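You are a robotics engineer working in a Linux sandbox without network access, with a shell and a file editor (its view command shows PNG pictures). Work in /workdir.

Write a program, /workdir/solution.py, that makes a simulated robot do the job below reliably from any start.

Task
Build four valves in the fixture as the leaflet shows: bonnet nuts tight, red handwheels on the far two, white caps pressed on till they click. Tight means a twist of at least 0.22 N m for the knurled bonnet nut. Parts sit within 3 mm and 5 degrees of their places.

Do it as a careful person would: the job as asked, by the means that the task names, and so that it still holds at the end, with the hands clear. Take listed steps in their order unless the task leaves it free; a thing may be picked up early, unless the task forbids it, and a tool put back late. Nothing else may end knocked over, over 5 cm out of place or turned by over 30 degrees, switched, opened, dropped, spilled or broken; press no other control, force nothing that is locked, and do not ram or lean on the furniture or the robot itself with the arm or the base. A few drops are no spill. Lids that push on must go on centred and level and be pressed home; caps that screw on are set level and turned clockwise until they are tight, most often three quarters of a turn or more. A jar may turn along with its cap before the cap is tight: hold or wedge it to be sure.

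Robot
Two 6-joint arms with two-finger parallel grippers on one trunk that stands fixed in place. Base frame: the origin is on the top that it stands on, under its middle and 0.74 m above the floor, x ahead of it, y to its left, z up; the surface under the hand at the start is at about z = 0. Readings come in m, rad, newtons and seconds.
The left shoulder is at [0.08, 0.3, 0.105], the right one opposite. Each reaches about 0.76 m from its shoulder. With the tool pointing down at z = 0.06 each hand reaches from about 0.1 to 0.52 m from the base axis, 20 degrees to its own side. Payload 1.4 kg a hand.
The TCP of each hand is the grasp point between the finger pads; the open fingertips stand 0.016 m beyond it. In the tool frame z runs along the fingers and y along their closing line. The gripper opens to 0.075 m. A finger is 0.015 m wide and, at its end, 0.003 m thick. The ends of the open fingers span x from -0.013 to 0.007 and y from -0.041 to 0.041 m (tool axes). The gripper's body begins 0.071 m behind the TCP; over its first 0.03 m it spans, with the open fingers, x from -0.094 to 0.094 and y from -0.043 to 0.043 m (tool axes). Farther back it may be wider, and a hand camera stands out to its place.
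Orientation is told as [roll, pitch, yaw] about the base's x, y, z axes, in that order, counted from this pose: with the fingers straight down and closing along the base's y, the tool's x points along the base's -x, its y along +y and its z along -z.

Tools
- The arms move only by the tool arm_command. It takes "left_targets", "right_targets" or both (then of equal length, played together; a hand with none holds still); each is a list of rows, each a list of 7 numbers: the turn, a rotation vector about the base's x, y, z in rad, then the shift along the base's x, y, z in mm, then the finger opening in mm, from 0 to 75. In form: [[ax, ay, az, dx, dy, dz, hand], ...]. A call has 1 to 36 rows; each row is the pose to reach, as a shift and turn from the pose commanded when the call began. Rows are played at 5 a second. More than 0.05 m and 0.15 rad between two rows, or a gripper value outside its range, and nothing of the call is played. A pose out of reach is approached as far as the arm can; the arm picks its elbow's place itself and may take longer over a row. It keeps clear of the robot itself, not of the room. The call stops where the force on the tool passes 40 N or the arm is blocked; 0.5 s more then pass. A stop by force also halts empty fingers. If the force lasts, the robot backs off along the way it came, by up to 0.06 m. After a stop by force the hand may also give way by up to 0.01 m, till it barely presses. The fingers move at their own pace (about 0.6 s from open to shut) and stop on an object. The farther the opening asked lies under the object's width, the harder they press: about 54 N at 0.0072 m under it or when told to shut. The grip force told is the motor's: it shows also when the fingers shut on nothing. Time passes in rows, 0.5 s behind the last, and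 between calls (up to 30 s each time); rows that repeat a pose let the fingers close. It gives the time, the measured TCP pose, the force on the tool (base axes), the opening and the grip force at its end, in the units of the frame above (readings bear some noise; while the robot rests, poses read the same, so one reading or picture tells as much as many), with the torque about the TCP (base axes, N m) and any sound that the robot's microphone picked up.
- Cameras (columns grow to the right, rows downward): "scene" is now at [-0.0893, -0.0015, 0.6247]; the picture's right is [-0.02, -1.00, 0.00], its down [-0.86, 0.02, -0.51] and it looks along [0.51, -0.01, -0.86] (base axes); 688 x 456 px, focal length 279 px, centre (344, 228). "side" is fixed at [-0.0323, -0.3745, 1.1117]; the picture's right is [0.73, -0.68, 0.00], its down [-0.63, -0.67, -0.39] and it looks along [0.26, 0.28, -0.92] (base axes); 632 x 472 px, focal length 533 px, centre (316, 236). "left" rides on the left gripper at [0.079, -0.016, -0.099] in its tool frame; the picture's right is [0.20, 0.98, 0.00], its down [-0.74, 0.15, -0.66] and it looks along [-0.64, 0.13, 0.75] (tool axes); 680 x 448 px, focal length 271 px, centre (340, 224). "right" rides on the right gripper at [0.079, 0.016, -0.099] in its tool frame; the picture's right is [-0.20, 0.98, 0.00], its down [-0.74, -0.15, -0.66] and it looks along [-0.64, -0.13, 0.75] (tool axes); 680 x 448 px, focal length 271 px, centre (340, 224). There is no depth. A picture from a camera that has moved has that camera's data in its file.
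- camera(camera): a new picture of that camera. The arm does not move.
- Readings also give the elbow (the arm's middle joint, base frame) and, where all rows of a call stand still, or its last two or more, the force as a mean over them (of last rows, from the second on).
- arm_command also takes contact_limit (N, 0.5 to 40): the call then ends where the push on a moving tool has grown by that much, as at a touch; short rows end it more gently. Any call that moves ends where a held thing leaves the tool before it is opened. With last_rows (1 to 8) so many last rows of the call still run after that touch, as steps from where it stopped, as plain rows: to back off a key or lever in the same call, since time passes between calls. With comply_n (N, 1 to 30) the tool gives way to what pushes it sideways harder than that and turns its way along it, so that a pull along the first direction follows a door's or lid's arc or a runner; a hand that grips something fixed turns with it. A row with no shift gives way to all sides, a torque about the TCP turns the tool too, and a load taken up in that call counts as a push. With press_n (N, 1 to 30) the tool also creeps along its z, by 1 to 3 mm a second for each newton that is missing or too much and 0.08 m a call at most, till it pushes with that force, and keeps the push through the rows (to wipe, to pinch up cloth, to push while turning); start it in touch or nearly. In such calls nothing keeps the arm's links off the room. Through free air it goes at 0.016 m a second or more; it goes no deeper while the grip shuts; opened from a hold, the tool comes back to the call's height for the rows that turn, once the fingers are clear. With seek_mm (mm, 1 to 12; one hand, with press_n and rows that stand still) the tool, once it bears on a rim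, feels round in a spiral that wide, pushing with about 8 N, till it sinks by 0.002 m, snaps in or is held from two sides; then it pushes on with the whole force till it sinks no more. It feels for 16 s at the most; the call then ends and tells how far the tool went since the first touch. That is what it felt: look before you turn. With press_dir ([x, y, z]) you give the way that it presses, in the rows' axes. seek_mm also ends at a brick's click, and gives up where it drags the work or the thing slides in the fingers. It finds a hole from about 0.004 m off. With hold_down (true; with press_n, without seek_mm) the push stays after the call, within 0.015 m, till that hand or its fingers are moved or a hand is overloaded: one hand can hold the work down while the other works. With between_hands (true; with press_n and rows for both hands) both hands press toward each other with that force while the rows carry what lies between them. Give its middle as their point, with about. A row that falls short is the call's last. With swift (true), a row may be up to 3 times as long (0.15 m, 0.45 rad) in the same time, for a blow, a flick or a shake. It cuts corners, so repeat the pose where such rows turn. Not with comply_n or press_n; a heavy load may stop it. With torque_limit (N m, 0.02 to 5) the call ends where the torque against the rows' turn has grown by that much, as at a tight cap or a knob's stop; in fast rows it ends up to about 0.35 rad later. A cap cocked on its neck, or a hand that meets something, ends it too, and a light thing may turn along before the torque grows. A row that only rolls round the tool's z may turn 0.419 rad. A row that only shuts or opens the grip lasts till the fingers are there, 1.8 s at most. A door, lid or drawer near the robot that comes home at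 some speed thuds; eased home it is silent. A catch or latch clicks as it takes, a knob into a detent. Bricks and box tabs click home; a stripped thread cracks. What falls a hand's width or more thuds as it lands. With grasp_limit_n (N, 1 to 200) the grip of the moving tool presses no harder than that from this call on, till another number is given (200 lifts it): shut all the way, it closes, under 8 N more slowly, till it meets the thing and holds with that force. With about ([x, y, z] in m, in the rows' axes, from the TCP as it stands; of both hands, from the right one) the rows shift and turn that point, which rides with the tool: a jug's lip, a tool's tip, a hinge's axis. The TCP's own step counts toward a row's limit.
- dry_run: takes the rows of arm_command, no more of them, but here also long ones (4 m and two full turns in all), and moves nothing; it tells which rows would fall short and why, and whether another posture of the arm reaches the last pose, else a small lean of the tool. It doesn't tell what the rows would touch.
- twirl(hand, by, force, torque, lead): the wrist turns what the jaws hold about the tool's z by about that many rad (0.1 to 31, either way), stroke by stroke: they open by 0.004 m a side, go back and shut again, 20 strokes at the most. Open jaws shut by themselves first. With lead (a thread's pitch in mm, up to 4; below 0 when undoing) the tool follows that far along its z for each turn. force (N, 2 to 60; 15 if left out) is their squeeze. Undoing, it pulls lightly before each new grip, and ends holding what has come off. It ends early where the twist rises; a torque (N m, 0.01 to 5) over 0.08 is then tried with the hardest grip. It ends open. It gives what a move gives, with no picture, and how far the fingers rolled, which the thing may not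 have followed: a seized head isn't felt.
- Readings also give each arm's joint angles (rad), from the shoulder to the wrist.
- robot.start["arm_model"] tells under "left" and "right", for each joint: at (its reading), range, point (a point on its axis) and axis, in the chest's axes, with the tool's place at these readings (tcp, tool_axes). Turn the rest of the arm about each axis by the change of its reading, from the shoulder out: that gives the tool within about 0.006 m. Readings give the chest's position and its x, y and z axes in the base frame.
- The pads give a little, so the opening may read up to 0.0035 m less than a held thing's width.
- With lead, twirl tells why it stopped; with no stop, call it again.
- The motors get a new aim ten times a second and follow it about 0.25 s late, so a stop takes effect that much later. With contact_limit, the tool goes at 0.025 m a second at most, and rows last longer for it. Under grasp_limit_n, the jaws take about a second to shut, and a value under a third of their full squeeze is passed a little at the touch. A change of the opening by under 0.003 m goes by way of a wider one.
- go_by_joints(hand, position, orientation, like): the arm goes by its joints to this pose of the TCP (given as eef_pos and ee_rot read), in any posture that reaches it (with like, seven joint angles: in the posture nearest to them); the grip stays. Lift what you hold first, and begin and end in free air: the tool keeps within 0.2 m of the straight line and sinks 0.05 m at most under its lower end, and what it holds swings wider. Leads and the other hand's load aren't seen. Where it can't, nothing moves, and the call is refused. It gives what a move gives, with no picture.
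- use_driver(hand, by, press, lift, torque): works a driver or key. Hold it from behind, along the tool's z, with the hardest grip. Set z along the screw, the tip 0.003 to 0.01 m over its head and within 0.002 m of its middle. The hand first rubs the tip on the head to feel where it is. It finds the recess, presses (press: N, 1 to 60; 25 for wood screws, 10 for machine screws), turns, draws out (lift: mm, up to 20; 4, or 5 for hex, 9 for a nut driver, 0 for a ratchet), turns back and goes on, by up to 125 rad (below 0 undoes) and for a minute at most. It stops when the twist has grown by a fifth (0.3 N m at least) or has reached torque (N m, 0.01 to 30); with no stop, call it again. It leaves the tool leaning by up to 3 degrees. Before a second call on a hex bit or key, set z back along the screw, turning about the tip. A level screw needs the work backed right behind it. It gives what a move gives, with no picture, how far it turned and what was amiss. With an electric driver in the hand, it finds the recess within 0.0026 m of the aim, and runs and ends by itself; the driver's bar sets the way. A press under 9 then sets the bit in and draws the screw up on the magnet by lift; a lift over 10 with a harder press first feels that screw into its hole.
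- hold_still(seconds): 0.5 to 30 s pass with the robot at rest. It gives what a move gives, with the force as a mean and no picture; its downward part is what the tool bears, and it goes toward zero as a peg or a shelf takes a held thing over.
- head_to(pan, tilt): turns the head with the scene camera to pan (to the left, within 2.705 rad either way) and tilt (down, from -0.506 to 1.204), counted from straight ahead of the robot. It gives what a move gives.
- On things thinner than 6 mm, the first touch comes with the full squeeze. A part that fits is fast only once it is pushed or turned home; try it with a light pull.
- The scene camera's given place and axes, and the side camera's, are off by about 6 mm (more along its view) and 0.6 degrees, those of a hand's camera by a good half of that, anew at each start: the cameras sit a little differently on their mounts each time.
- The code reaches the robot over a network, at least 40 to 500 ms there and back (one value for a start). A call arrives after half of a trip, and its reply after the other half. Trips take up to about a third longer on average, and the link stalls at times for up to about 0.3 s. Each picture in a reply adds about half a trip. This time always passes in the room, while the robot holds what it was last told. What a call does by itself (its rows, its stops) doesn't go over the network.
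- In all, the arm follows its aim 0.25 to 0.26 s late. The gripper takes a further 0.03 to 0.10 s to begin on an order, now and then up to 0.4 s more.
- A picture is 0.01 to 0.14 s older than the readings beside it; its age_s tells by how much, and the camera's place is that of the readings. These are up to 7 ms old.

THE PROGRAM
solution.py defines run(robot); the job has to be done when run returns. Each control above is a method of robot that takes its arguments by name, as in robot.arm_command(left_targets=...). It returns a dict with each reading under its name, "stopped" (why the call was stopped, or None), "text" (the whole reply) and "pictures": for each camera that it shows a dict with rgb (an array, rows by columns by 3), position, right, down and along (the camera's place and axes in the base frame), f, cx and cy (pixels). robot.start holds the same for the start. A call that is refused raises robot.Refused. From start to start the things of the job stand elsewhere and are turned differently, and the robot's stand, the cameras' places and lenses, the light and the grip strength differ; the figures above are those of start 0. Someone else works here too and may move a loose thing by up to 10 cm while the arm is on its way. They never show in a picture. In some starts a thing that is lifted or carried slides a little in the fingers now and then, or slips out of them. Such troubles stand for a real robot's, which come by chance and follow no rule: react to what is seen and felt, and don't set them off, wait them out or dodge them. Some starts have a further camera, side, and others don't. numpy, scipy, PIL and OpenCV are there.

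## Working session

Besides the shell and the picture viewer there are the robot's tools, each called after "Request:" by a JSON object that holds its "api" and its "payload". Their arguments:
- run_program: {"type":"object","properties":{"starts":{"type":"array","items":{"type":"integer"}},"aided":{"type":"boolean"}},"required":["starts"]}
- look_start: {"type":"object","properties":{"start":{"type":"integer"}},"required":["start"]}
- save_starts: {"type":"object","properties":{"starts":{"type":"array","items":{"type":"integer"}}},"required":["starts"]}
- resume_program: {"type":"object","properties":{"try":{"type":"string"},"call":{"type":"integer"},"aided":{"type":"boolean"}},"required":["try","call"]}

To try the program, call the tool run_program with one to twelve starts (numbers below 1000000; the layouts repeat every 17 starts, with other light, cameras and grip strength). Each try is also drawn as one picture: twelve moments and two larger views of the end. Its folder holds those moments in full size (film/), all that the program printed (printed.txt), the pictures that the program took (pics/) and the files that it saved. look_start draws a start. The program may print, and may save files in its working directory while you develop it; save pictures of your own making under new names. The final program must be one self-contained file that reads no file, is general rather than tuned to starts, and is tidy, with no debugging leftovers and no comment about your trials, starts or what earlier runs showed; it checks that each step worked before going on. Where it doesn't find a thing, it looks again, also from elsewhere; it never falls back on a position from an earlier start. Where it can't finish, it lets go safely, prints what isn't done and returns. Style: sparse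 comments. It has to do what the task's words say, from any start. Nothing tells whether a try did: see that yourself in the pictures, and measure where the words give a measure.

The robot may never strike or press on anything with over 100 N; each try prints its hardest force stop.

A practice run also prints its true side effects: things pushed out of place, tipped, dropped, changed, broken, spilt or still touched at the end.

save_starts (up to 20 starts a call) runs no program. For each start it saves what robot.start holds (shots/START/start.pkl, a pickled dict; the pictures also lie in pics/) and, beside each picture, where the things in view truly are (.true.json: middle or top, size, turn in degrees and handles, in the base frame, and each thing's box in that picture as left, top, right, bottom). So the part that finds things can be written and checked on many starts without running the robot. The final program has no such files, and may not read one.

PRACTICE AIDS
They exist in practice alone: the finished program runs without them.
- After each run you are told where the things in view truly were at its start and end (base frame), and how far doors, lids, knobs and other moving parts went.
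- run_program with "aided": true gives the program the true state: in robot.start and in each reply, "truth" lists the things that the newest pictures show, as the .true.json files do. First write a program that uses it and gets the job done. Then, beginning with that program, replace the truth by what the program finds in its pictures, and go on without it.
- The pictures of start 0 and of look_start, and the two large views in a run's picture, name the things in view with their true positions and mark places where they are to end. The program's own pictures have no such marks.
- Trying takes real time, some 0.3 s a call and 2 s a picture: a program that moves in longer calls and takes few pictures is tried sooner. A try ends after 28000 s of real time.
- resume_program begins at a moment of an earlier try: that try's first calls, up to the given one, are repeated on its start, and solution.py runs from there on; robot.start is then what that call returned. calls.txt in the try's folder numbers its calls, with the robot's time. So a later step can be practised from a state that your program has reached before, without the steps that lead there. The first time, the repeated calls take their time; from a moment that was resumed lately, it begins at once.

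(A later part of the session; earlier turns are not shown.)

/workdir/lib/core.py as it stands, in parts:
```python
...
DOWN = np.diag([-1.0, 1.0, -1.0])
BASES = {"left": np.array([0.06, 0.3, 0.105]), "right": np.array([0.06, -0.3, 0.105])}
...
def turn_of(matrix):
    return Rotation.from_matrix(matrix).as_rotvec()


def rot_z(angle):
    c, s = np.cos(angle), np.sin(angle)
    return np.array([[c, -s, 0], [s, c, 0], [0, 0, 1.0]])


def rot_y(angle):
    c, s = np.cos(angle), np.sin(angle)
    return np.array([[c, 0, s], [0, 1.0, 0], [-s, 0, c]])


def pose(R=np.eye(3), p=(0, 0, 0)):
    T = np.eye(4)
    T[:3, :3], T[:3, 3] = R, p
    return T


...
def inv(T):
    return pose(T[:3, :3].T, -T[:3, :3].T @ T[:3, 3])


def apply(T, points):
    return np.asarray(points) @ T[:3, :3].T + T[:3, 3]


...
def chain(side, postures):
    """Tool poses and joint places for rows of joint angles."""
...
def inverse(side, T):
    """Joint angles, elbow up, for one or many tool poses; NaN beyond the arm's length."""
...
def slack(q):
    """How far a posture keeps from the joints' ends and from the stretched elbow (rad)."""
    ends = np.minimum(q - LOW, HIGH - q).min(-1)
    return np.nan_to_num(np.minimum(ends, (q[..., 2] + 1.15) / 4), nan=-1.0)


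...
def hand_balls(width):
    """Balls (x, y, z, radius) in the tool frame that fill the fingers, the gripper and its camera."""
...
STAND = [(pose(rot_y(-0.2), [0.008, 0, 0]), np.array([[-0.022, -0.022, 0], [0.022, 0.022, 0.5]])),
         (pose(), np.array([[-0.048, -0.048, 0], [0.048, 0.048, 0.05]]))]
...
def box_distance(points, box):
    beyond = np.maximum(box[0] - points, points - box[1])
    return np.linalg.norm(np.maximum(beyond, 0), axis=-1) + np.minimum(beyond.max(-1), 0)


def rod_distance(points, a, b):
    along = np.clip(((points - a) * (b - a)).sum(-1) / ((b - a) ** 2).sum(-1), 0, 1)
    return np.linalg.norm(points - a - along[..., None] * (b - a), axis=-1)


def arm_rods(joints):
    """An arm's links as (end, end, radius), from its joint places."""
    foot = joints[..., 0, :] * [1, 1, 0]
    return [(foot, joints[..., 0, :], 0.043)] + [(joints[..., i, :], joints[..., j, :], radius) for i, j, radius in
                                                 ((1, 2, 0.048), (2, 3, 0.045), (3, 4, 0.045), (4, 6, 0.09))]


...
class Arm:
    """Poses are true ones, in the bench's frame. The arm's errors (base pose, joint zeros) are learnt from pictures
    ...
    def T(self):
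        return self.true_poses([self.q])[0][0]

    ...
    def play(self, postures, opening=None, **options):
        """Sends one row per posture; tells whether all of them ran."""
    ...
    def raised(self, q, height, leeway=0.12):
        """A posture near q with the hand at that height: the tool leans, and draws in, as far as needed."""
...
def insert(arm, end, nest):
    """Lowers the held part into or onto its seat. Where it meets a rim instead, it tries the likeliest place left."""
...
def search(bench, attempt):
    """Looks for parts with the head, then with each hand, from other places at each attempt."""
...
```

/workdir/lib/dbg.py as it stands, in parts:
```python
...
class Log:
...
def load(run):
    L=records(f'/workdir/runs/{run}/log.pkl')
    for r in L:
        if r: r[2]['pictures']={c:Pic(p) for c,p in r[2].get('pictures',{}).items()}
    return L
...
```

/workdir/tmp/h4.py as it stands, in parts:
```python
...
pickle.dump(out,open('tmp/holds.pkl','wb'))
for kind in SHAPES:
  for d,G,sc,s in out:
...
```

View /workdir/tmp/m.png

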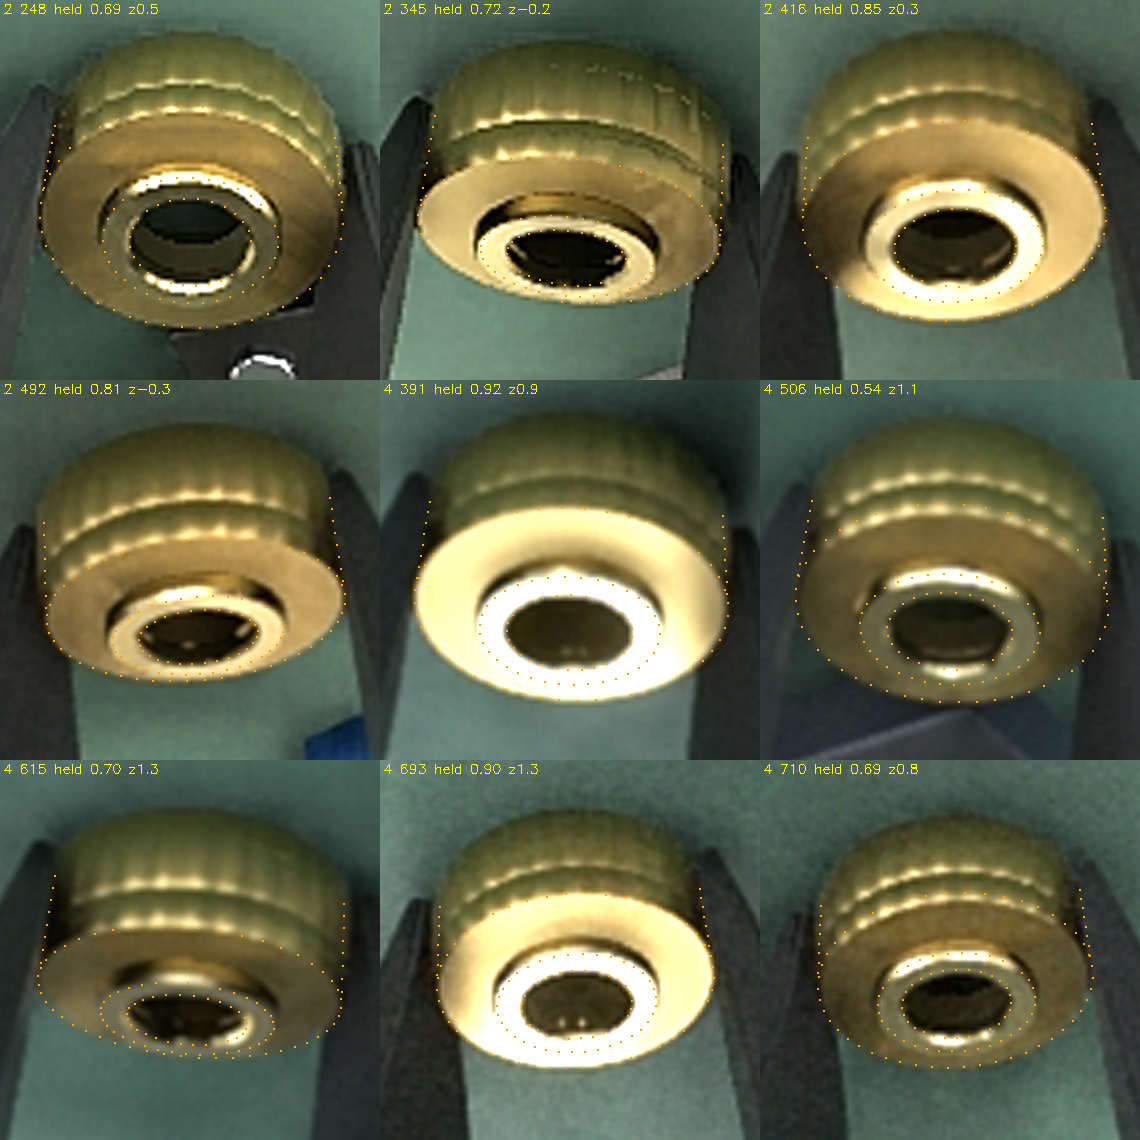

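```bash
cd /workdir; sed -i 's/^for kind in SHAPES:/for kind in sys.argv[1:] or SHAPES:/' tmp/h4.py; python3 tmp/h4.py cap; grep -n -A26 "^698 GO" runs/013_start2/trace.txt | cut -c1-200; sed -n 382,420p runs/013_start2/trace.txt | cut -c1-160
```

```text
2 666 cap 0.95 0.75 | 0.53 0.88 ( -0.8   1.9   1.6) | 3mm 0.68 0.88 ( -0.6   1.5   1.4) | 8deg 0.72 0.84 ( -0.8   2.0   1.9)
2 688 cap 0.98 0.70 | 1.00 0.96 ( -0.1   0.2  -0.3) | 3mm 0.38 0.96 (  0.1  -0.1  -0.3) | 8deg 0.26 1.00 ( -0.1   0.3  -0.1)
2 710 cap 0.98 1.00 | 1.00 1.00 ( -0.4   0.8   0.1) | 3mm 0.30 1.00 ( -0.2   0.5   0.2) | 8deg 0.58 1.00 ( -0.4   0.9   0.3)
4 1365 cap 0.95 0.75 | 0.45 0.84 ( -0.9   1.6   0.6) | 3mm 0.08 0.80 ( -0.6   1.1   0.5) | 8deg 0.47 0.72 ( -2.3   2.1  -8.6)
4 1388 cap 0.95 0.78 | 0.31 0.41 (  2.8  -1.5   5.2) | 3mm 0.06 0.41 (  2.9  -1.7   5.1) | 8deg 0.22 0.53 (  2.9  -1.5   5.6)
4 1411 cap 0.98 1.00 | 0.62 0.88 ( -2.4   1.6 -14.6) | 3mm 0.13 0.85 ( -1.5   1.3  -8.5) | 8deg 0.39 0.85 ( -1.7   1.7  -8.0)
4 1433 cap 0.98 1.00 | 0.25 0.87 (  3.6  -2.7  12.6) | 3mm 0.37 0.75 (  3.8  -2.9  12.9) | 8deg 0.63 0.75 (  3.6  -2.6  12.8)
5 1136 cap 0.87 1.00 | 0.45 0.84 ( -2.8   2.6 -14.5) | 3mm 0.04 0.88 ( -2.4   2.0 -14.2) | 8deg 0.58 0.75 ( -0.8   1.9   1.4)
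5 1158 cap 0.98 1.00 | 0.79 0.93 ( -1.4   1.5  -7.3) | 3mm 0.31 0.89 ( -0.9   0.7  -7.4) | 8deg 0.36 0.93 ( -1.4   1.5  -7.1)
5 1180 cap 1.00 0.92 | 0.56 0.88 ( -1.2   1.8  -6.7) | 3mm 0.30 0.88 (  0.2   0.4   1.1) | 8deg 0.39 0.85 ( -1.4   2.0  -6.6)
420:698 GO left cap [486.8 216.4 7.6]
421-701 hover cap True cap [486.8 216.4 7.6] [-0.25 -1.02 0.21] 1.17 0.00
422-701 plan 1.51 2 [259.2 103.5 96.0] lean 0.21
423-704 close look [0.31 -0.40 -0.31] 0.22 0.86
424-706 grip 15.60 [-0.41 -0.14 -0.54] [-0.19 0.75 -0.37 -0.54 -0.01 -0.11]
425-707 held [-0.28 -0.22 -0.01] 0.21 0.00 0.89
426-710 sight [0.18 0.71 -0.02]
427-710 hold 0.24 0.59 [1.7 -0.2 6.8] [0.00 -0.18 -0.00]
428-710 mounted spindle 2 [0.00 0.00 0.00] 0.00 0.00 0
429-712 aligned 0 [0.00 0.00 0.00] [0.4 -0.3 14.6]
430-713 sink 16.02 [-1.61 -2.08 0.66] [0.00 -1.00 1.60]
431-714 sink 10.69 [-1.26 -1.76 1.93] [0.10 -0.60 2.60]
432-715 sink 10.22 [-1.1 -1.8 6.8] [4.6 -3.8 7.7]
433-715 sunk [1.94 -0.42 2.23]
434-716 press 0.01 125.33 False
435-717 press 0.02 124.97 False
436-718 press 0.03 124.41 False
437-719 press 0.04 109.14 False
438-719 TROUBLE the cap does not click
439-723 hold 0.06 0.26 [-8.5 -0.1 -0.9] [0.00 -0.24 0.00]
440-725 sink 9.95 [-1.49 -2.09 1.95] [0.20 0.10 1.30]
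441-726 sink 7.63 [-1.26 -1.07 1.39] [2.3 -6.4 1.1]
442-727 sink 5.84 [-0.94 -1.07 1.91] [-0.70 -0.20 0.90]
443-728 sink 3.53 [-1.33 -1.16 1.40] [0.30 -0.60 0.50]
444-729 sink 1.63 [-0.50 -1.44 1.80] [-0.30 -0.20 0.70]
445-730 sink -0.71 [-0.89 -1.63 1.37] [0.10 1.00 0.80]
446-732 GO left cap [404.4 131.7 7.6]
655 GO right cap [164.9 224.1 7.4]
657 hover cap True cap [164.9 224.1 7.4] [-1.01 -2.88 1.58] 1.15 0.00
657 plan 2.77 3 [259.0 -6.5 96.0] lean 0.31
660 close look [0.49 -0.12 -0.67] 1.06 0.80
662 grip 16.00 [0.07 1.51 -1.87] [1.34 1.02 -0.89 -0.44 -0.00 -0.08]
663 held [0.11 1.63 0.36] 1.42 0.00 0.17
666 sight [-1.93 0.70 -0.20]
666 hold 0.20 0.39 [-1.19 -0.10 0.58] [0.00 -0.15 -0.00]
666 mounted spindle 3 [-0.34 0.49 0.00] 0.00 0.79 27
668 aligned 0 [0.00 0.00 0.00] [0.6 -0.2 13.5]
669 sink 17.83 [-0.4 0.1 3.2] [0.00 1.90 2.50]
670 sink 12.70 [-1.22 -0.23 1.78] [0.80 1.30 1.70]
671 sink 9.93 [-1.2 -0.4 4.1] [1.6 2.1 3.2]
672 sink 9.76 [-0.9 -0.5 6.7] [1.1 2.0 4.1]
672 sunk [1.58 0.18 1.78]
673 press 0.01 115.90 False
674    >> arm_command ['heard: snap']
674 press 0.02 114.96 True
677 sight [1.65 -0.09 0.30]
677 mounted cap 3 [-1.39 0.61 0.24] 0.00 0.92 44
677 GO right cap [285.7 202.7 8.8]
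679 hover cap True cap [285.7 202.7 8.8] [-0.14 -0.23 -1.31] 1.15 0.00
679 plan 9.62 1 [355.0 -6.7 96.0] lean 0.41
682 close look [0.08 0.04 0.10] 0.31 0.82
684 grip 16.00 [1.17 -0.11 -1.01] [1.14 1.03 -0.88 -0.54 -0.13 -0.37]
685 held [1.80 1.94 0.77] 1.07 0.00 0.26
688 sight [-0.76 1.05 -1.02]
688 hold 0.35 0.35 [-0.07 0.01 -0.03] [0.00 0.00 -0.00]
688 mounted spindle 1 [-0.59 -0.11 -0.03] 0.00 0.81 35
691 aligned 0 [0.00 0.00 0.00] [0.6 -0.3 14.4]
692 sink 16.70 [0.43 0.12 -1.37] [1.90 1.80 1.50]
693 sink 11.30 [-0.09 -0.04 -0.98] [1.30 2.20 0.50]
694 sink 9.53 [0.21 0.51 2.65] [-3.10 -2.80 1.20]
695    >> arm_command ['heard: snap']
695 sink 8.65 [-0.4 -0.0 3.5] [2.30 1.50 2.00]
695 sunk [0.29 0.86 0.68]
698 sight [0.52 -0.11 0.71]
698 mounted cap 1 [-0.58 -0.18 -0.15] 0.00 0.96 46
698 GO left cap [486.8 216.4 7.6]
```

```bash
cd /workdir; cat > solution.py <<'E'
import os; os.environ['OPENBLAS_NUM_THREADS']='1'
import sys; sys.path.insert(0,'/workdir/lib')
from dbg import *
from core import *
@guarded
def run(robot):
    robot=Log(robot)
    arms=[Arm(robot,s) for s in BASES]
    for arm in arms:
        high = np.r_[arm.q[0], arm.rest[1:]]
        arm.play(np.vstack([np.linspace(arm.q, arm.raised(arm.q, 0.15), 3)[1:], np.linspace(arm.raised(arm.q, 0.15), high, 7)[1:]]), 0.04)
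    left,right=arms
    right.play(np.linspace(right.q,[-1.6,0.25,-0.2,-0.15,0,0],16)[1:])
    robot.head_to(pan=-0.7,tilt=0.9); robot.camera(camera='scene')
    rng=np.random.default_rng(int(abs(robot.start['left_eef_pos'][0])*1e5)); out=[]
    for centre,count in (((0.06,0.3),50),((0.06,-0.3),30),((0,0),50)):
        k=0
        while k<count:
            a=rng.uniform(-2,2); r=rng.uniform(0.05,0.11)+(centre==(0,0))*rng.uniform(0,0.1)
            R=rot_z(rng.uniform(-3.2,3.2))@rot_y(-rng.uniform(-0.7,1.0))@DOWN
            q=inverse('left',pose(R,[centre[0]+r*np.cos(a),centre[1]+r*np.sin(a),0.025]))
            if slack(q)<0.02: continue
            k+=1
            up=np.array([q[0],-0.2,0.32,-0.2,0,q[5]])
            Q=np.vstack([np.linspace(left.q,up,7)[1:],up+(1-np.linspace(1,0,31)[1:,None]**1.6)*(q-up)])
            rows=[np.r_[turn_of(T[:3,:3]@left.aim[:3,:3].T),(T[:3,3]-left.aim[:3,3])*1000,40].tolist() for T in chain('left',Q)[0]]
            try: o=robot._r.dry_run(left_targets=rows)['text']
            except robot.Refused as e: o='REFUSED '+str(e)
            out.append((centre,Q,right.q,o))
    pickle.dump(out,open('dry.pkl','wb'))
E
```

```text
(no output)
```

Request:
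{"api": "run_program", "payload": {"starts": [0], "aided": true}}

```text
start 0: the program ran to its end; ended at 36 s after 135 calls; force stops 0; side effects: none; picture: runs/014_start0/film.png
truly, at the start (base frame, m): nickel-plated valve body middle [0.154, 0.183, 0.025], turned 84.0 degrees; valve spindle middle [0.23, 0.155, 0.032], turned -124.0 degrees; red handwheel middle [0.504, -0.164, 0.007], turned -139.0 degrees; nickel-plated valve body middle [0.507, 0.026, 0.025], turned -171.0 degrees; valve spindle middle [0.149, -0.073, 0.032], turned 61.0 degrees; red handwheel middle [0.428, -0.568, 0.007], turned 162.0 degrees; nickel-plated valve body middle [0.215, -0.239, 0.025], turned 51.0 degrees; valve spindle middle [0.305, 0.235, 0.032], turned 175.0 degrees; blue handwheel middle [0.407, -0.482, 0.007], turned -148.0 degrees; nickel-plated valve body middle [0.561, -0.4, 0.025], turned 163.0 degrees; valve spindle middle [0.432, 0.195, 0.032], turned -13.0 degrees; blue handwheel middle [0.473, -0.246, 0.007], turned 26.0 degrees; knurled bonnet nut middle [0.149, -0.138, 0.009], turned -115.0 degrees; white spindle cap middle [0.341, 0.38, 0.007], turned 129.0 degrees; knurled bonnet nut middle [0.351, -0.222, 0.009], turned 127.0 degrees; white spindle cap middle [0.141, 0.283, 0.007], turned 174.0 degrees
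truly, at the end (base frame, m): nickel-plated valve body middle [0.154, 0.183, 0.025], turned 84.0 degrees; valve spindle middle [0.23, 0.155, 0.032], turned -124.0 degrees; red handwheel middle [0.504, -0.164, 0.007], turned -139.0 degrees; nickel-plated valve body middle [0.507, 0.026, 0.025], turned -171.0 degrees; valve spindle middle [0.149, -0.073, 0.032], turned 61.0 degrees; red handwheel middle [0.428, -0.568, 0.007], turned 162.0 degrees; nickel-plated valve body middle [0.215, -0.239, 0.025], turned 51.0 degrees; valve spindle middle [0.305, 0.235, 0.032], turned 175.0 degrees; blue handwheel middle [0.407, -0.482, 0.007], turned -148.0 degrees; nickel-plated valve body middle [0.561, -0.4, 0.025], turned 163.0 degrees; valve spindle middle [0.432, 0.195, 0.032], turned -13.0 degrees; blue handwheel middle [0.473, -0.246, 0.007], turned 26.0 degrees; knurled bonnet nut middle [0.149, -0.138, 0.009], turned -115.0 degrees; white spindle cap middle [0.341, 0.38, 0.007], turned 129.0 degrees; knurled bonnet nut middle [0.351, -0.222, 0.009], turned 127.0 degrees; white spindle cap middle [0.141, 0.283, 0.007], turned 174.0 degrees
```

```bash
cd /workdir; ls runs/014_start0 runs/014_start0/pics; python3 - <<'E'
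import pickle,re,collections
o=pickle.load(open('runs/014_start0/dry.pkl','rb'))
c=collections.Counter((x[0],re.sub(r'[-\d.]+','#',x[3])[:260]) for x in o)
for k,v in c.most_common(14): print(v,k)
print([x[3] for x in o if 'short' in x[3]][0][:1500])
E
```

```text
runs/014_start0:
calls.txt
dry.pkl
film
film.png
log.pkl
pics
printed.txt
solution.py

runs/014_start0/pics:
000_left.json
000_left.png
000_right.json
000_right.png
000_scene.json
000_scene.png
000_side.json
000_side.png
006_scene.json
006_scene.png
15 ((0, 0), 'every row is in reach')
8 ((0.06, 0.3), "left hand would fall short: row #, #, #, #, #, #, #, #, #, #, #, #, #, #, #, #, #, # (row #: the arm would meet the robot's body; short by # m and # rad; no clear posture reaches the last pose from here)")
8 ((0.06, 0.3), "left hand would fall short: row #, #, #, #, #, #, #, #, #, #, #, #, #, #, # (row #: the arm would meet the robot's body; short by # m and # rad; no clear posture reaches the last pose from here)")
6 ((0.06, -0.3), 'left hand would fall short: row #, #, #, #, #, #, #, #, #, #, #, #, #, #, #, #, #, #, #, #, #, #, #, #, #, #, #, #, #, #, # (row #: joint # at its end (# is at the shoulder); short by # m and # rad; no clear posture reaches the last pose from here)')
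6 ((0, 0), "left hand would fall short: row #, #, #, #, #, #, #, #, #, #, #, #, #, #, #, #, #, #, #, #, #, #, #, #, #, #, #, #, #, #, # (row #: the arm would meet the robot's body; short by # m and # rad; no clear posture reaches the last pose from here; it does with the ")
5 ((0.06, 0.3), "left hand would fall short: row #, #, #, #, #, #, #, #, #, #, #, #, #, #, #, # (row #: the arm would meet the robot's body; short by # m and # rad; no clear posture reaches the last pose from here)")
4 ((0.06, 0.3), "left hand would fall short: row #, #, #, #, #, #, #, #, #, #, #, #, #, #, #, #, #, #, # (row #: the arm would meet the robot's body; short by # m and # rad; no clear posture reaches the last pose from here)")
4 ((0.06, 0.3), "left hand would fall short: row #, #, #, #, #, #, #, #, #, #, #, #, #, # (row #: the arm would meet the robot's body; short by # m and # rad; no clear posture reaches the last pose from here)")
4 ((0.06, 0.3), "left hand would fall short: row #, #, #, #, #, #, #, #, #, #, #, #, #, #, #, #, # (row #: the arm would meet the robot's body; short by # m and # rad; no clear posture reaches the last pose from here)")
4 ((0.06, -0.3), "left hand would fall short: row #, #, #, #, #, #, #, #, #, #, # (row #: the arm would meet the robot's body; short by # m and # rad; no clear posture reaches the last pose from here)")
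4 ((0, 0), 'left hand would fall short: row #, #, #, #, #, #, #, #, #, #, #, #, #, #, #, #, #, #, #, #, #, #, #, #, #, #, #, #, #, #, # (row #: joint # at its end (# is at the shoulder); short by # m and # rad; no clear posture reaches the last pose from here; it does wit')
3 ((0.06, 0.3), "left hand would fall short: row #, #, #, #, #, #, #, #, #, #, #, #, #, #, #, #, #, #, #, #, # (row #: the arm would meet the robot's body; short by # m and # rad; no clear posture reaches the last pose from here)")
3 ((0.06, -0.3), 'every row is in reach')
3 ((0.06, -0.3), "left hand would fall short: row #, #, #, #, #, #, #, #, #, #, #, #, #, # (row #: the arm would meet the robot's body; short by # m and # rad; no clear posture reaches the last pose from here)")
left hand would fall short: row 18, 19, 20, 21, 22, 23, 24, 25, 26, 27, 28, 29, 30, 31, 32, 33, 34, 35, 36 (row 18: the arm would meet the robot's body; short by 0.009 m and 0.017 rad; no clear posture reaches the last pose from here)
```

```bash
cd /workdir; cat > tmp/d1.py <<'E'
import sys; sys.path[:0]=['/workdir/lib','/workdir']
import pickle,re
from dbg import *
from core import *
o=pickle.load(open('runs/014_start0/dry.pkl','rb'))
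balls=hand_balls(0.04)
def dist(q,qr):
    T,j=chain('left',q[None]); P=apply(T[0],balls[:,:3]); r=balls[:,3]
    jr=chain('right',qr[None])[1][0]
    out={}
    for name,(a,b,rad) in list(zip(('own0','own1'),arm_rods(j[0])))+list(zip(('o0','o1','o2'),arm_rods(jr))):
        d=rod_distance(P,a,b)-rad-r; out[name]=(d.min(),d.argmin())
    for name,(S,box) in zip(('post','foot'),STAND):
        d=box_distance(apply(inv(S),P),box)-r; out[name]=(d.min(),d.argmin())
    L=np.vstack([np.linspace(j[0,a],j[0,a+1],6) for a in (1,2,3)])
    out['L-post']=((box_distance(apply(inv(STAND[0][0]),L),STAND[0][1])-0.045).min(),-1)
    out['L-o']=(min((rod_distance(L,a,b)-rad-0.045).min() for a,b,rad in arm_rods(jr)[:3]),-1)
    return out
for c,Q,qr,t in o:
    m=re.search(r'\(row (\d+): ([^;]*); short by ([\d.]+)',t)
    k=int(m.group(1))-1 if m else 35
    if m and 'joint' in m.group(2): continue
    d=dist(Q[k-bool(m)],qr); s=sorted(d,key=lambda n:d[n][0])[:2]
    print(c,'OK ' if not m else m.group(2)[-9:],k,Q[k].round(1),' '.join(f'{n} {d[n][0]*1000:.0f}>{dist(Q[k],qr)[n][0]*1000:.0f} {(balls[d[n][1],:3]*1000).astype(int) if d[n][1]>=0 else ""}' for n in s))
E
python3 tmp/d1.py | sed 's/  */ /g'
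```

```text
(0.06, 0.3) ot's body 17 [-1.6 -0.3 0.8 -0.3 0.1 -0.4] own1 -8>-12 [ 86 -16 -108] own0 43>38 [ 86 -16 -108]
(0.06, 0.3) ot's body 18 [-1. -0.7 0.8 -0.3 -0.1 -0.5] own1 -17>-22 [ 86 -16 -108] own0 21>15 [ 86 -16 -108]
(0.06, 0.3) ot's body 21 [ 0.4 -0.6 0.9 -0.3 0.1 -0.9] own1 -2>-8 [ -3 -31 -47] own0 21>15 [ -3 -31 -47]
(0.06, 0.3) OK 35 [-0.4 -0.2 1.1 -0.5 0.4 -0.7] own1 -6>-6 [-10 -32 -88] own0 13>13 [ -6 -34 -66]
(0.06, 0.3) ot's body 20 [ 0.7 -0.6 0.9 -0.3 -0. 0.8] own1 7>1 [ -3 31 -47] own0 31>25 [ -3 31 -47]
(0.06, 0.3) ot's body 16 [-1.1 -0.6 0.8 -0.4 -0. -0.1] own1 -23>-29 [ 86 -16 -108] own0 20>12 [ 86 -16 -108]
(0.06, 0.3) ot's body 5 [-2.1 -0.2 0.3 -0.2 0. 1.3] post 14>16 [-60 -34 -66] L-post 34>39 
(0.06, 0.3) ot's body 26 [ 0.4 -0.7 1. -0.4 -0.2 -1.1] own1 4>0 [ -6 -34 -66] own0 28>25 [ -6 -34 -66]
(0.06, 0.3) ot's body 21 [-0.2 -0.7 0.9 -0.3 0.3 1.3] own1 4>-2 [ -3 31 -47] own0 27>21 [ -6 34 -66]
(0.06, 0.3) ot's body 20 [-0.8 -0.7 0.9 -0.1 -0.4 -1.9] own1 -2>-10 [-25 -31 -47] own0 21>14 [-25 -31 -47]
(0.06, 0.3) ot's body 5 [-2.2 -0.2 0.3 -0.2 0. -0.2] post 10>23 [-77 0 -88] L-post 29>46 
(0.06, 0.3) ot's body 22 [ 0.9 -0.7 0.9 -0.3 -0.1 1.2] own1 -2>-7 [-25 31 -47] own0 21>15 [ -6 34 -66]
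(0.06, 0.3) ot's body 20 [ 1.6 -0.1 0.7 -0.3 0. -0.1] own1 -18>-21 [ 86 -16 -108] own0 38>34 [ 86 -16 -108]
(0.06, 0.3) ot's body 26 [-0.6 -0.6 1. -0.4 0. 0.3] own1 -52>-53 [ 86 16 -108] own0 -17>-20 [ 86 16 -108]
(0.06, 0.3) ot's body 30 [ 0.5 -0.2 1. -0.4 -0.1 0.3] own1 -47>-48 [ 86 16 -108] own0 -5>-6 [ 86 16 -108]
(0.06, 0.3) ot's body 21 [-1.6 -0.6 0.9 -0.4 -0.2 -1.1] own1 27>21 [ -6 -34 -66] own0 50>45 [ -6 -34 -66]
(0.06, 0.3) ot's body 21 [ 0.9 -0.8 0.9 -0.3 -0.3 -0.9] own1 6>0 [ -3 -31 -47] own0 22>16 [ 86 -16 -108]
(0.06, 0.3) ot's body 17 [ 2.1 -0.4 0.8 -0.2 -0.1 0.4] own1 -16>-20 [ 86 16 -108] own0 26>18 [ 4 21 14]
(0.06, 0.3) ot's body 34 [-1. 0.2 0.7 -0.4 -0. 0.1] own1 -21>-22 [ 86 16 -108] own0 34>33 [ 86 16 -108]
(0.06, 0.3) ot's body 23 [ 0.8 -0.1 0.8 -0.4 0. -0. ] own1 -21>-24 [ 86 -16 -108] own0 30>27 [ 86 -16 -108]
(0.06, 0.3) OK 35 [-0.2 -0. 0.9 -0.4 -0.1 0.3] own1 -33>-33 [ 86 16 -108] own0 8>8 [ 86 16 -108]
(0.06, 0.3) ot's body 22 [-0.5 -0.2 0.9 -0.4 -0.2 0.5] own1 -6>-8 [ 86 16 -108] own0 35>32 [ 86 16 -108]
(0.06, 0.3) ot's body 28 [-0.6 -0.7 1. -0.4 -0.2 -1.3] own1 1>-1 [ -6 -34 -66] own0 26>24 [ -6 -34 -66]
(0.06, 0.3) ot's body 17 [ 2.4 -0.4 0.8 -0.2 -0.1 0.5] own1 -1>-4 [ 86 16 -108] own0 29>21 [ 0 27 -30]
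(0.06, 0.3) ot's body 15 [-1.7 -0.1 0.6 -0.3 0.1 -0.4] own1 11>8 [ 86 -16 -108] L-post 20>18 
(0.06, 0.3) ot's body 18 [ 2.3 -0.3 0.8 -0.3 -0.1 0.6] own1 18>15 [ 86 16 -108] own0 57>53 [ 86 16 -108]
(0.06, 0.3) ot's body 15 [ 2.3 -0.2 0.8 -0.3 0.1 -0.3] own1 -21>-27 [ 86 -16 -108] own0 40>34 [ 86 -16 -108]
(0.06, 0.3) ot's body 19 [ 1.1 -0.7 0.9 -0.2 -0.1 1.9] own1 13>5 [-60 34 -66] own0 35>27 [-60 34 -66]
(0.06, 0.3) ot's body 15 [ 1.9 -0.3 0.8 -0.3 -0.2 0.5] own1 11>7 [ 86 16 -108] own0 60>52 [ 0 27 -30]
(0.06, 0.3) ot's body 21 [-1.4 -0.6 0.9 -0.3 0. 0.6] own1 -3>-6 [ 86 16 -108] own0 27>22 [ 86 16 -108]
(0.06, 0.3) ot's body 20 [-0.7 -0.2 0.8 -0.3 -0. 0. ] own1 -24>-28 [ 86 16 -108] own0 28>23 [ 86 16 -108]
(0.06, 0.3) ot's body 21 [-1.3 -0.3 0.8 -0.4 -0. 0.5] own1 -5>-8 [ 86 16 -108] own0 30>26 [ 86 16 -108]
(0.06, 0.3) ot's body 5 [-2.1 -0.2 0.3 -0.2 0. 0.6] post -1>34 [-77 -32 -88] L-post 30>44 
(0.06, 0.3) ot's body 18 [ 1.7 -0.3 0.8 -0.3 -0.2 0.7] own1 29>23 [ -3 31 -47] own0 53>47 [ -3 31 -47]
(0.06, 0.3) ot's body 26 [ 0.1 -0. 0.8 -0.4 0.1 -0.2] own1 -23>-26 [ 86 -16 -108] own0 26>24 [ 86 -16 -108]
(0.06, 0.3) ot's body 21 [-1. -0.7 0.9 -0.2 0.1 1.8] own1 -1>-9 [-46 31 -47] own0 22>15 [-46 31 -47]
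(0.06, 0.3) ot's body 19 [-0.4 -0.8 0.9 -0.2 -0.2 -0.9] own1 3>-3 [ 0 -27 -30] own0 26>19 [ -3 -31 -47]
(0.06, 0.3) ot's body 21 [-0.9 -0.5 0.9 -0.3 -0. 0.4] own1 -26>-29 [ 86 16 -108] own0 17>13 [ 86 16 -108]
(0.06, 0.3) ot's body 18 [ 1.5 -0.3 0.8 -0.3 -0.1 0.6] own1 8>5 [ 86 16 -108] own0 50>46 [ 86 16 -108]
(0.06, 0.3) ot's body 22 [-1.4 -0.5 0.9 -0.4 0.1 -1. ] own1 13>7 [ -6 -34 -66] own0 36>31 [ -6 -34 -66]
(0.06, 0.3) ot's body 18 [ 1.7 -0.7 0.9 -0.2 -0.2 1.2] own1 7>-3 [-46 31 -47] own0 28>20 [-25 31 -47]
(0.06, 0.3) ot's body 22 [ 0.4 -0.7 1. -0.3 0.2 -1.4] own1 1>-5 [-33 -34 -66] own0 24>18 [-33 -34 -66]
(0.06, 0.3) ot's body 18 [-1.4 -0.3 0.8 -0.3 0.1 -0.3] own1 -17>-21 [ 86 -16 -108] own0 34>29 [ 86 -16 -108]
(0.06, 0.3) ot's body 20 [-1.1 -0.6 0.9 -0.3 0.1 -0.8] own1 1>-6 [ -3 -31 -47] own0 24>18 [ -3 -31 -47]
(0.06, 0.3) ot's body 18 [ 0.3 -0.5 0.9 -0.2 0.1 -0.6] own1 0>-7 [ 0 -27 -30] own0 24>16 [ 0 -27 -30]
(0.06, 0.3) ot's body 27 [-0.8 -0.6 1. -0.3 0.1 1.9] own1 -1>-5 [-60 34 -66] own0 23>19 [-60 34 -66]
(0.06, 0.3) ot's body 5 [-1.9 -0.2 0.3 -0.2 0. 0.4] post 28>13 [-60 -34 -66] own1 35>38 [ 86 16 -108]
(0.06, 0.3) ot's body 18 [ 2.3 -0.5 0.8 -0.2 -0.1 0.7] own1 4>-4 [ 0 27 -30] own0 28>20 [ 0 27 -30]
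(0.06, 0.3) ot's body 27 [-0. -0.6 1. -0.3 -0.3 -1.9] own1 2>-2 [-60 -34 -66] own0 24>21 [-60 -34 -66]
(0.06, -0.3) OK 35 [-1.3 0.7 -0.1 -1.2 -0.6 -0.6] o0 45>45 [ -6 -21 14] o1 67>67 [-46 -31 -47]
(0.06, -0.3) ot's body 9 [-1.7 0. 0.2 -0.3 0.1 0.9] post -8>-7 [ -6 -34 -66] L-post 23>20 
(0.06, -0.3) ot's body 27 [-1.6 0.8 -0.6 -0.4 -0.1 -0.3] o0 31>23 [-60 34 -66] o1 36>29 [-77 32 -88]
(0.06, -0.3) OK 35 [-1.4 0.7 -0. -1.5 0.1 0.1] o0 22>22 [-60 -34 -66] o1 30>30 [-60 -34 -66]
(0.06, -0.3) ot's body 22 [-1.6 0.4 0.1 -1.1 -0.1 -0.2] post 26>26 [ 86 -16 -108] foot 33>26 [ 86 -16 -108]
(0.06, -0.3) ot's body 23 [-1.4 0.7 -0.3 -0.9 -0.3 -0.4] o0 32>21 [-28 -24 -16] o1 46>35 [-28 -24 -16]
(0.06, -0.3) ot's body 12 [-1.6 0.2 -0. -0.4 0.2 0.7] post -9>-28 [ 86 -16 -108] L-post 46>49 
(0.06, -0.3) ot's body 28 [-1.4 0.7 -0.4 -0.6 -0.5 -1. ] o0 40>34 [-60 34 -66] o1 53>47 [-60 34 -66]
(0.06, -0.3) ot's body 24 [-1.5 0.6 -0.3 -0.8 -0.2 -0.3] o0 53>43 [-46 -31 -47] o1 63>54 [-77 0 -88]
(0.06, -0.3) ot's body 7 [-1.7 -0.1 0.2 -0.2 0.1 1.3] post -1>-16 [-10 -32 -88] L-post 26>16 
(0.06, -0.3) ot's body 28 [-1.4 0.9 -0.8 -0.2 -0.1 2. ] o1 -7>-13 [ 86 -16 -108] o0 7>-1 [ 86 -16 -108]
(0.06, -0.3) ot's body 11 [-1.6 -0. 0.3 -0.7 -0. -0. ] post 7>5 [-60 -34 -66] L-post 30>29 
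(0.06, -0.3) ot's body 22 [-1.4 0.6 -0.2 -1.1 -0.1 -0.1] o0 29>19 [-36 -27 -30] o1 41>31 [-36 -27 -30]
(0.06, -0.3) ot's body 26 [-1.5 0.6 -0.2 -0.7 -0.4 -0.8] o0 55>47 [-60 34 -66] L-post 64>63 
(0.06, -0.3) ot's body 7 [-1.8 -0.1 0.3 -0.3 0.1 1.1] post -7>-17 [-60 -34 -66] L-post 14>1 
(0.06, -0.3) ot's body 26 [-1.4 0.5 -0. -1.1 -0.2 -0.3] foot 57>55 [ 86 -16 -108] o0 69>62 [-46 -31 -47]
(0.06, -0.3) ot's body 22 [-1.4 0.4 0.2 -1.2 -0.2 -0.2] foot 42>38 [ 86 -16 -108] post 64>64 [ 86 -16 -108]
(0.06, -0.3) ot's body 25 [-1.5 0.6 -0.1 -0.9 -0.2 -0.3] foot 54>49 [ 86 -16 -108] o0 58>51 [-46 31 -47]
(0.06, -0.3) ot's body 23 [-1.4 0.7 -0.4 -1. -0.3 -0.3] o0 1>-8 [-20 -23 -4] o1 13>3 [-28 -24 -16]
(0.06, -0.3) ot's body 25 [-1.6 0.8 -0.6 -0.5 0. 0.1] post 26>32 [ 86 -16 -108] L-post 39>38 
(0.06, -0.3) ot's body 11 [-1.6 0.2 0. -0.3 0.2 0.9] post -5>-22 [ 86 -16 -108] L-post 43>42 
(0.06, -0.3) OK 35 [-1.2 1.2 -1.1 -0.2 -0.6 1.5] o0 36>36 [ 86 -16 -108] o1 37>37 [ 86 -16 -108]
(0.06, -0.3) ot's body 25 [-1.5 0.6 -0.3 -0.8 -0. -0.1] o0 54>45 [-60 -34 -66] post 59>61 [ 86 -16 -108]
(0.06, -0.3) ot's body 25 [-1.6 0.6 -0.3 -0.7 -0.1 -0.3] post 36>38 [ 86 -16 -108] L-post 37>36 
(0, 0) ot's body 5 [-1.8 -0.2 0.3 -0.2 0. 2. ] post -12>-3 [ 86 -16 -108] L-post 81>31 
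(0, 0) ot's body 29 [-1.5 0.4 0.2 -0.4 -0. 0.1] foot 3>1 [ 3 -23 -4] post 22>21 [ -6 -34 -66]
(0, 0) ot's body 5 [-1.6 -0.2 0.3 -0.2 0. 1.8] post -9>-15 [ 86 -16 -108] foot 92>91 [ 4 -21 14]
(0, 0) ot's body 10 [-1.7 -0.1 0.3 -0.4 -0.1 -1. ] post -6>-9 [-77 0 -88] L-post 21>17 
(0, 0) ot's body 8 [-1.8 -0.1 0.3 -0.3 0.1 0.9] post -12>-12 [-60 -34 -66] L-post 13>6 
(0, 0) ot's body 15 [-1.4 0.2 0.1 -0.3 0. 1. ] post -25>-25 [ 86 -16 -108] foot 52>48 [ 4 -21 14]
(0, 0) ot's body 5 [-1.5 -0.2 0.3 -0.2 0. 1.8] post 8>-34 [ 86 -16 -108] foot 99>90 [ 4 21 14]
(0, 0) OK 35 [-1.2 -0.1 0.8 -0.6 0.1 1.6] post -6>-6 [ 86 -16 -108] foot 51>51 [ 86 -16 -108]
(0, 0) OK 35 [-1.5 0.7 0.1 -0.3 0.5 -0.8] foot 20>20 [-77 -32 -88] post 47>47 [-77 -32 -88]
(0, 0) OK 35 [-1.4 0. 0.7 -1.2 0. 0.1] foot 21>21 [ -3 -31 -47] post 43>43 [ -6 -34 -66]
(0, 0) ot's body 5 [-2. -0.2 0.3 -0.2 0. 0.9] post 23>8 [-60 -34 -66] L-post 45>29 
(0, 0) ot's body 13 [-1.6 0. 0.3 -0.3 0. -1.4] post 1>0 [-77 0 -88] L-post 20>18 
(0, 0) OK 35 [-1.4 0.3 0.3 -1. -0.1 -0.3] foot 50>50 [ -3 -31 -47] post 81>81 [ -6 -34 -66]
(0, 0) ot's body 8 [-1.6 -0.1 0.3 -0.2 0. 1.7] post -12>-11 [ 86 -16 -108] L-post 40>36 
(0, 0) ot's body 7 [-1.8 -0.1 0.2 -0.2 0. -0.5] post 2>-10 [-77 0 -88] L-post 14>1 
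(0, 0) OK 35 [-1.2 0.4 0.4 -0.4 0. -0. ] own1 43>43 [ 86 -16 -108] foot 67>67 [-25 -31 -47]
(0, 0) ot's body 5 [-2. -0.2 0.3 -0.2 0. -1.1] post 24>20 [-77 0 -88] L-post 44>30 
(0, 0) ot's body 9 [-1.7 0. 0.1 -0.2 0. 0.4] post -11>-16 [-33 -34 -66] L-post 12>9 
(0, 0) ot's body 10 [-1.6 0. 0.2 -0.2 0. -0.4] post 1>0 [-77 -32 -88] L-post 31>28 
(0, 0) ot's body 4 [-1.9 -0.2 0.3 -0.2 0. -1.2] post 52>8 [-77 -32 -88] L-post 73>24 
(0, 0) ot's body 15 [-1.5 0.2 0. -0.3 0. 0.8] post -11>-21 [ 86 -16 -108] foot 57>52 [ 4 21 14]
(0, 0) OK 35 [-1.2 0.5 0.1 -0.4 -0.1 0.3] foot 54>54 [ 0 -27 -30] post 64>64 [ 86 -16 -108]
(0, 0) OK 35 [-1.2 0.5 0.3 -1. -0.5 2. ] foot 56>56 [ -3 31 -47] o0 87>87 [ 86 -16 -108]
(0, 0) ot's body 17 [-1.6 -0. 0.5 -0.5 0.4 1.5] post -21>-23 [ 86 -16 -108] L-post 32>30 
(0, 0) OK 35 [-1.3 0.6 -0.1 -0.5 -0. 1.1] post 35>35 [ 86 16 -108] foot 58>58 [ 86 16 -108]
(0, 0) ot's body 8 [-1.5 -0.1 0.3 -0.3 0. 1.5] post -13>-22 [ 86 -16 -108] L-post 68>66 
(0, 0) OK 35 [-1.6 0.9 -0.6 -0.2 0. -0.2] L-post 19>19 post 27>27 [ 86 -16 -108]
(0, 0) OK 35 [-1.1 -0.4 1.1 -0.7 -0.3 1.8] own1 29>29 [-77 32 -88] post 29>29 [ 86 -16 -108]
(0, 0) OK 35 [-1.2 0.3 0.3 -0.7 0. 0.5] post 49>49 [ 86 -16 -108] foot 56>56 [ 86 -16 -108]
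(0, 0) ot's body 5 [-1.9 -0.2 0.3 -0.2 0. 0. ] post 27>13 [-77 -32 -88] own1 32>32 [ 86 16 -108]
(0, 0) ot's body 4 [-1.9 -0.2 0.3 -0.2 0. 0.9] post 47>-3 [ -6 -34 -66] own1 73>94 [ 86 16 -108]
(0, 0) ot's body 12 [-1.8 -0.2 0.5 -0.4 0.1 0.7] post -5>-7 [-60 -34 -66] L-post 19>17 
(0, 0) OK 35 [-1.3 -0.2 0.8 -0.7 -0.1 1.7] post -16>-16 [ 86 -16 -108] foot 15>15 [ 4 -21 14]
(0, 0) ot's body 25 [-1.1 -0.6 1. -0.4 -0.2 1.6] own1 12>8 [-60 34 -66] own0 37>33 [-60 34 -66]
(0, 0) OK 35 [-0.8 0. 0.7 -0.6 -0.7 -1.7] foot 100>100 [-20 -23 -4] post 128>128 [ -6 -21 14]
(0, 0) ot's body 5 [-2.1 -0.2 0.3 -0.2 0. 1. ] post 14>14 [-60 -34 -66] L-post 38>35 
(0, 0) OK 35 [-1.4 -0.3 0.9 -0.9 0.2 0.6] foot 29>29 [ -3 -31 -47] own1 33>33 [ 86 16 -108]
(0, 0) ot's body 7 [-1.7 -0.1 0.3 -0.2 -0. -1.4] post -3>-9 [-77 32 -88] L-post 31>23 
(0, 0) OK 35 [-1.6 -0.3 0.9 -0.8 0. 0.2] own1 -13>-13 [ 86 16 -108] own0 12>12 [ 86 16 -108]
(0, 0) ot's body 5 [-2. -0.2 0.3 -0.2 0. -1.3] post 23>16 [-77 32 -88] L-post 46>29 
(0, 0) ot's body 5 [-2.1 -0.2 0.3 -0.2 0. -1.4] post 2>19 [-77 32 -88] L-post 34>39 
```

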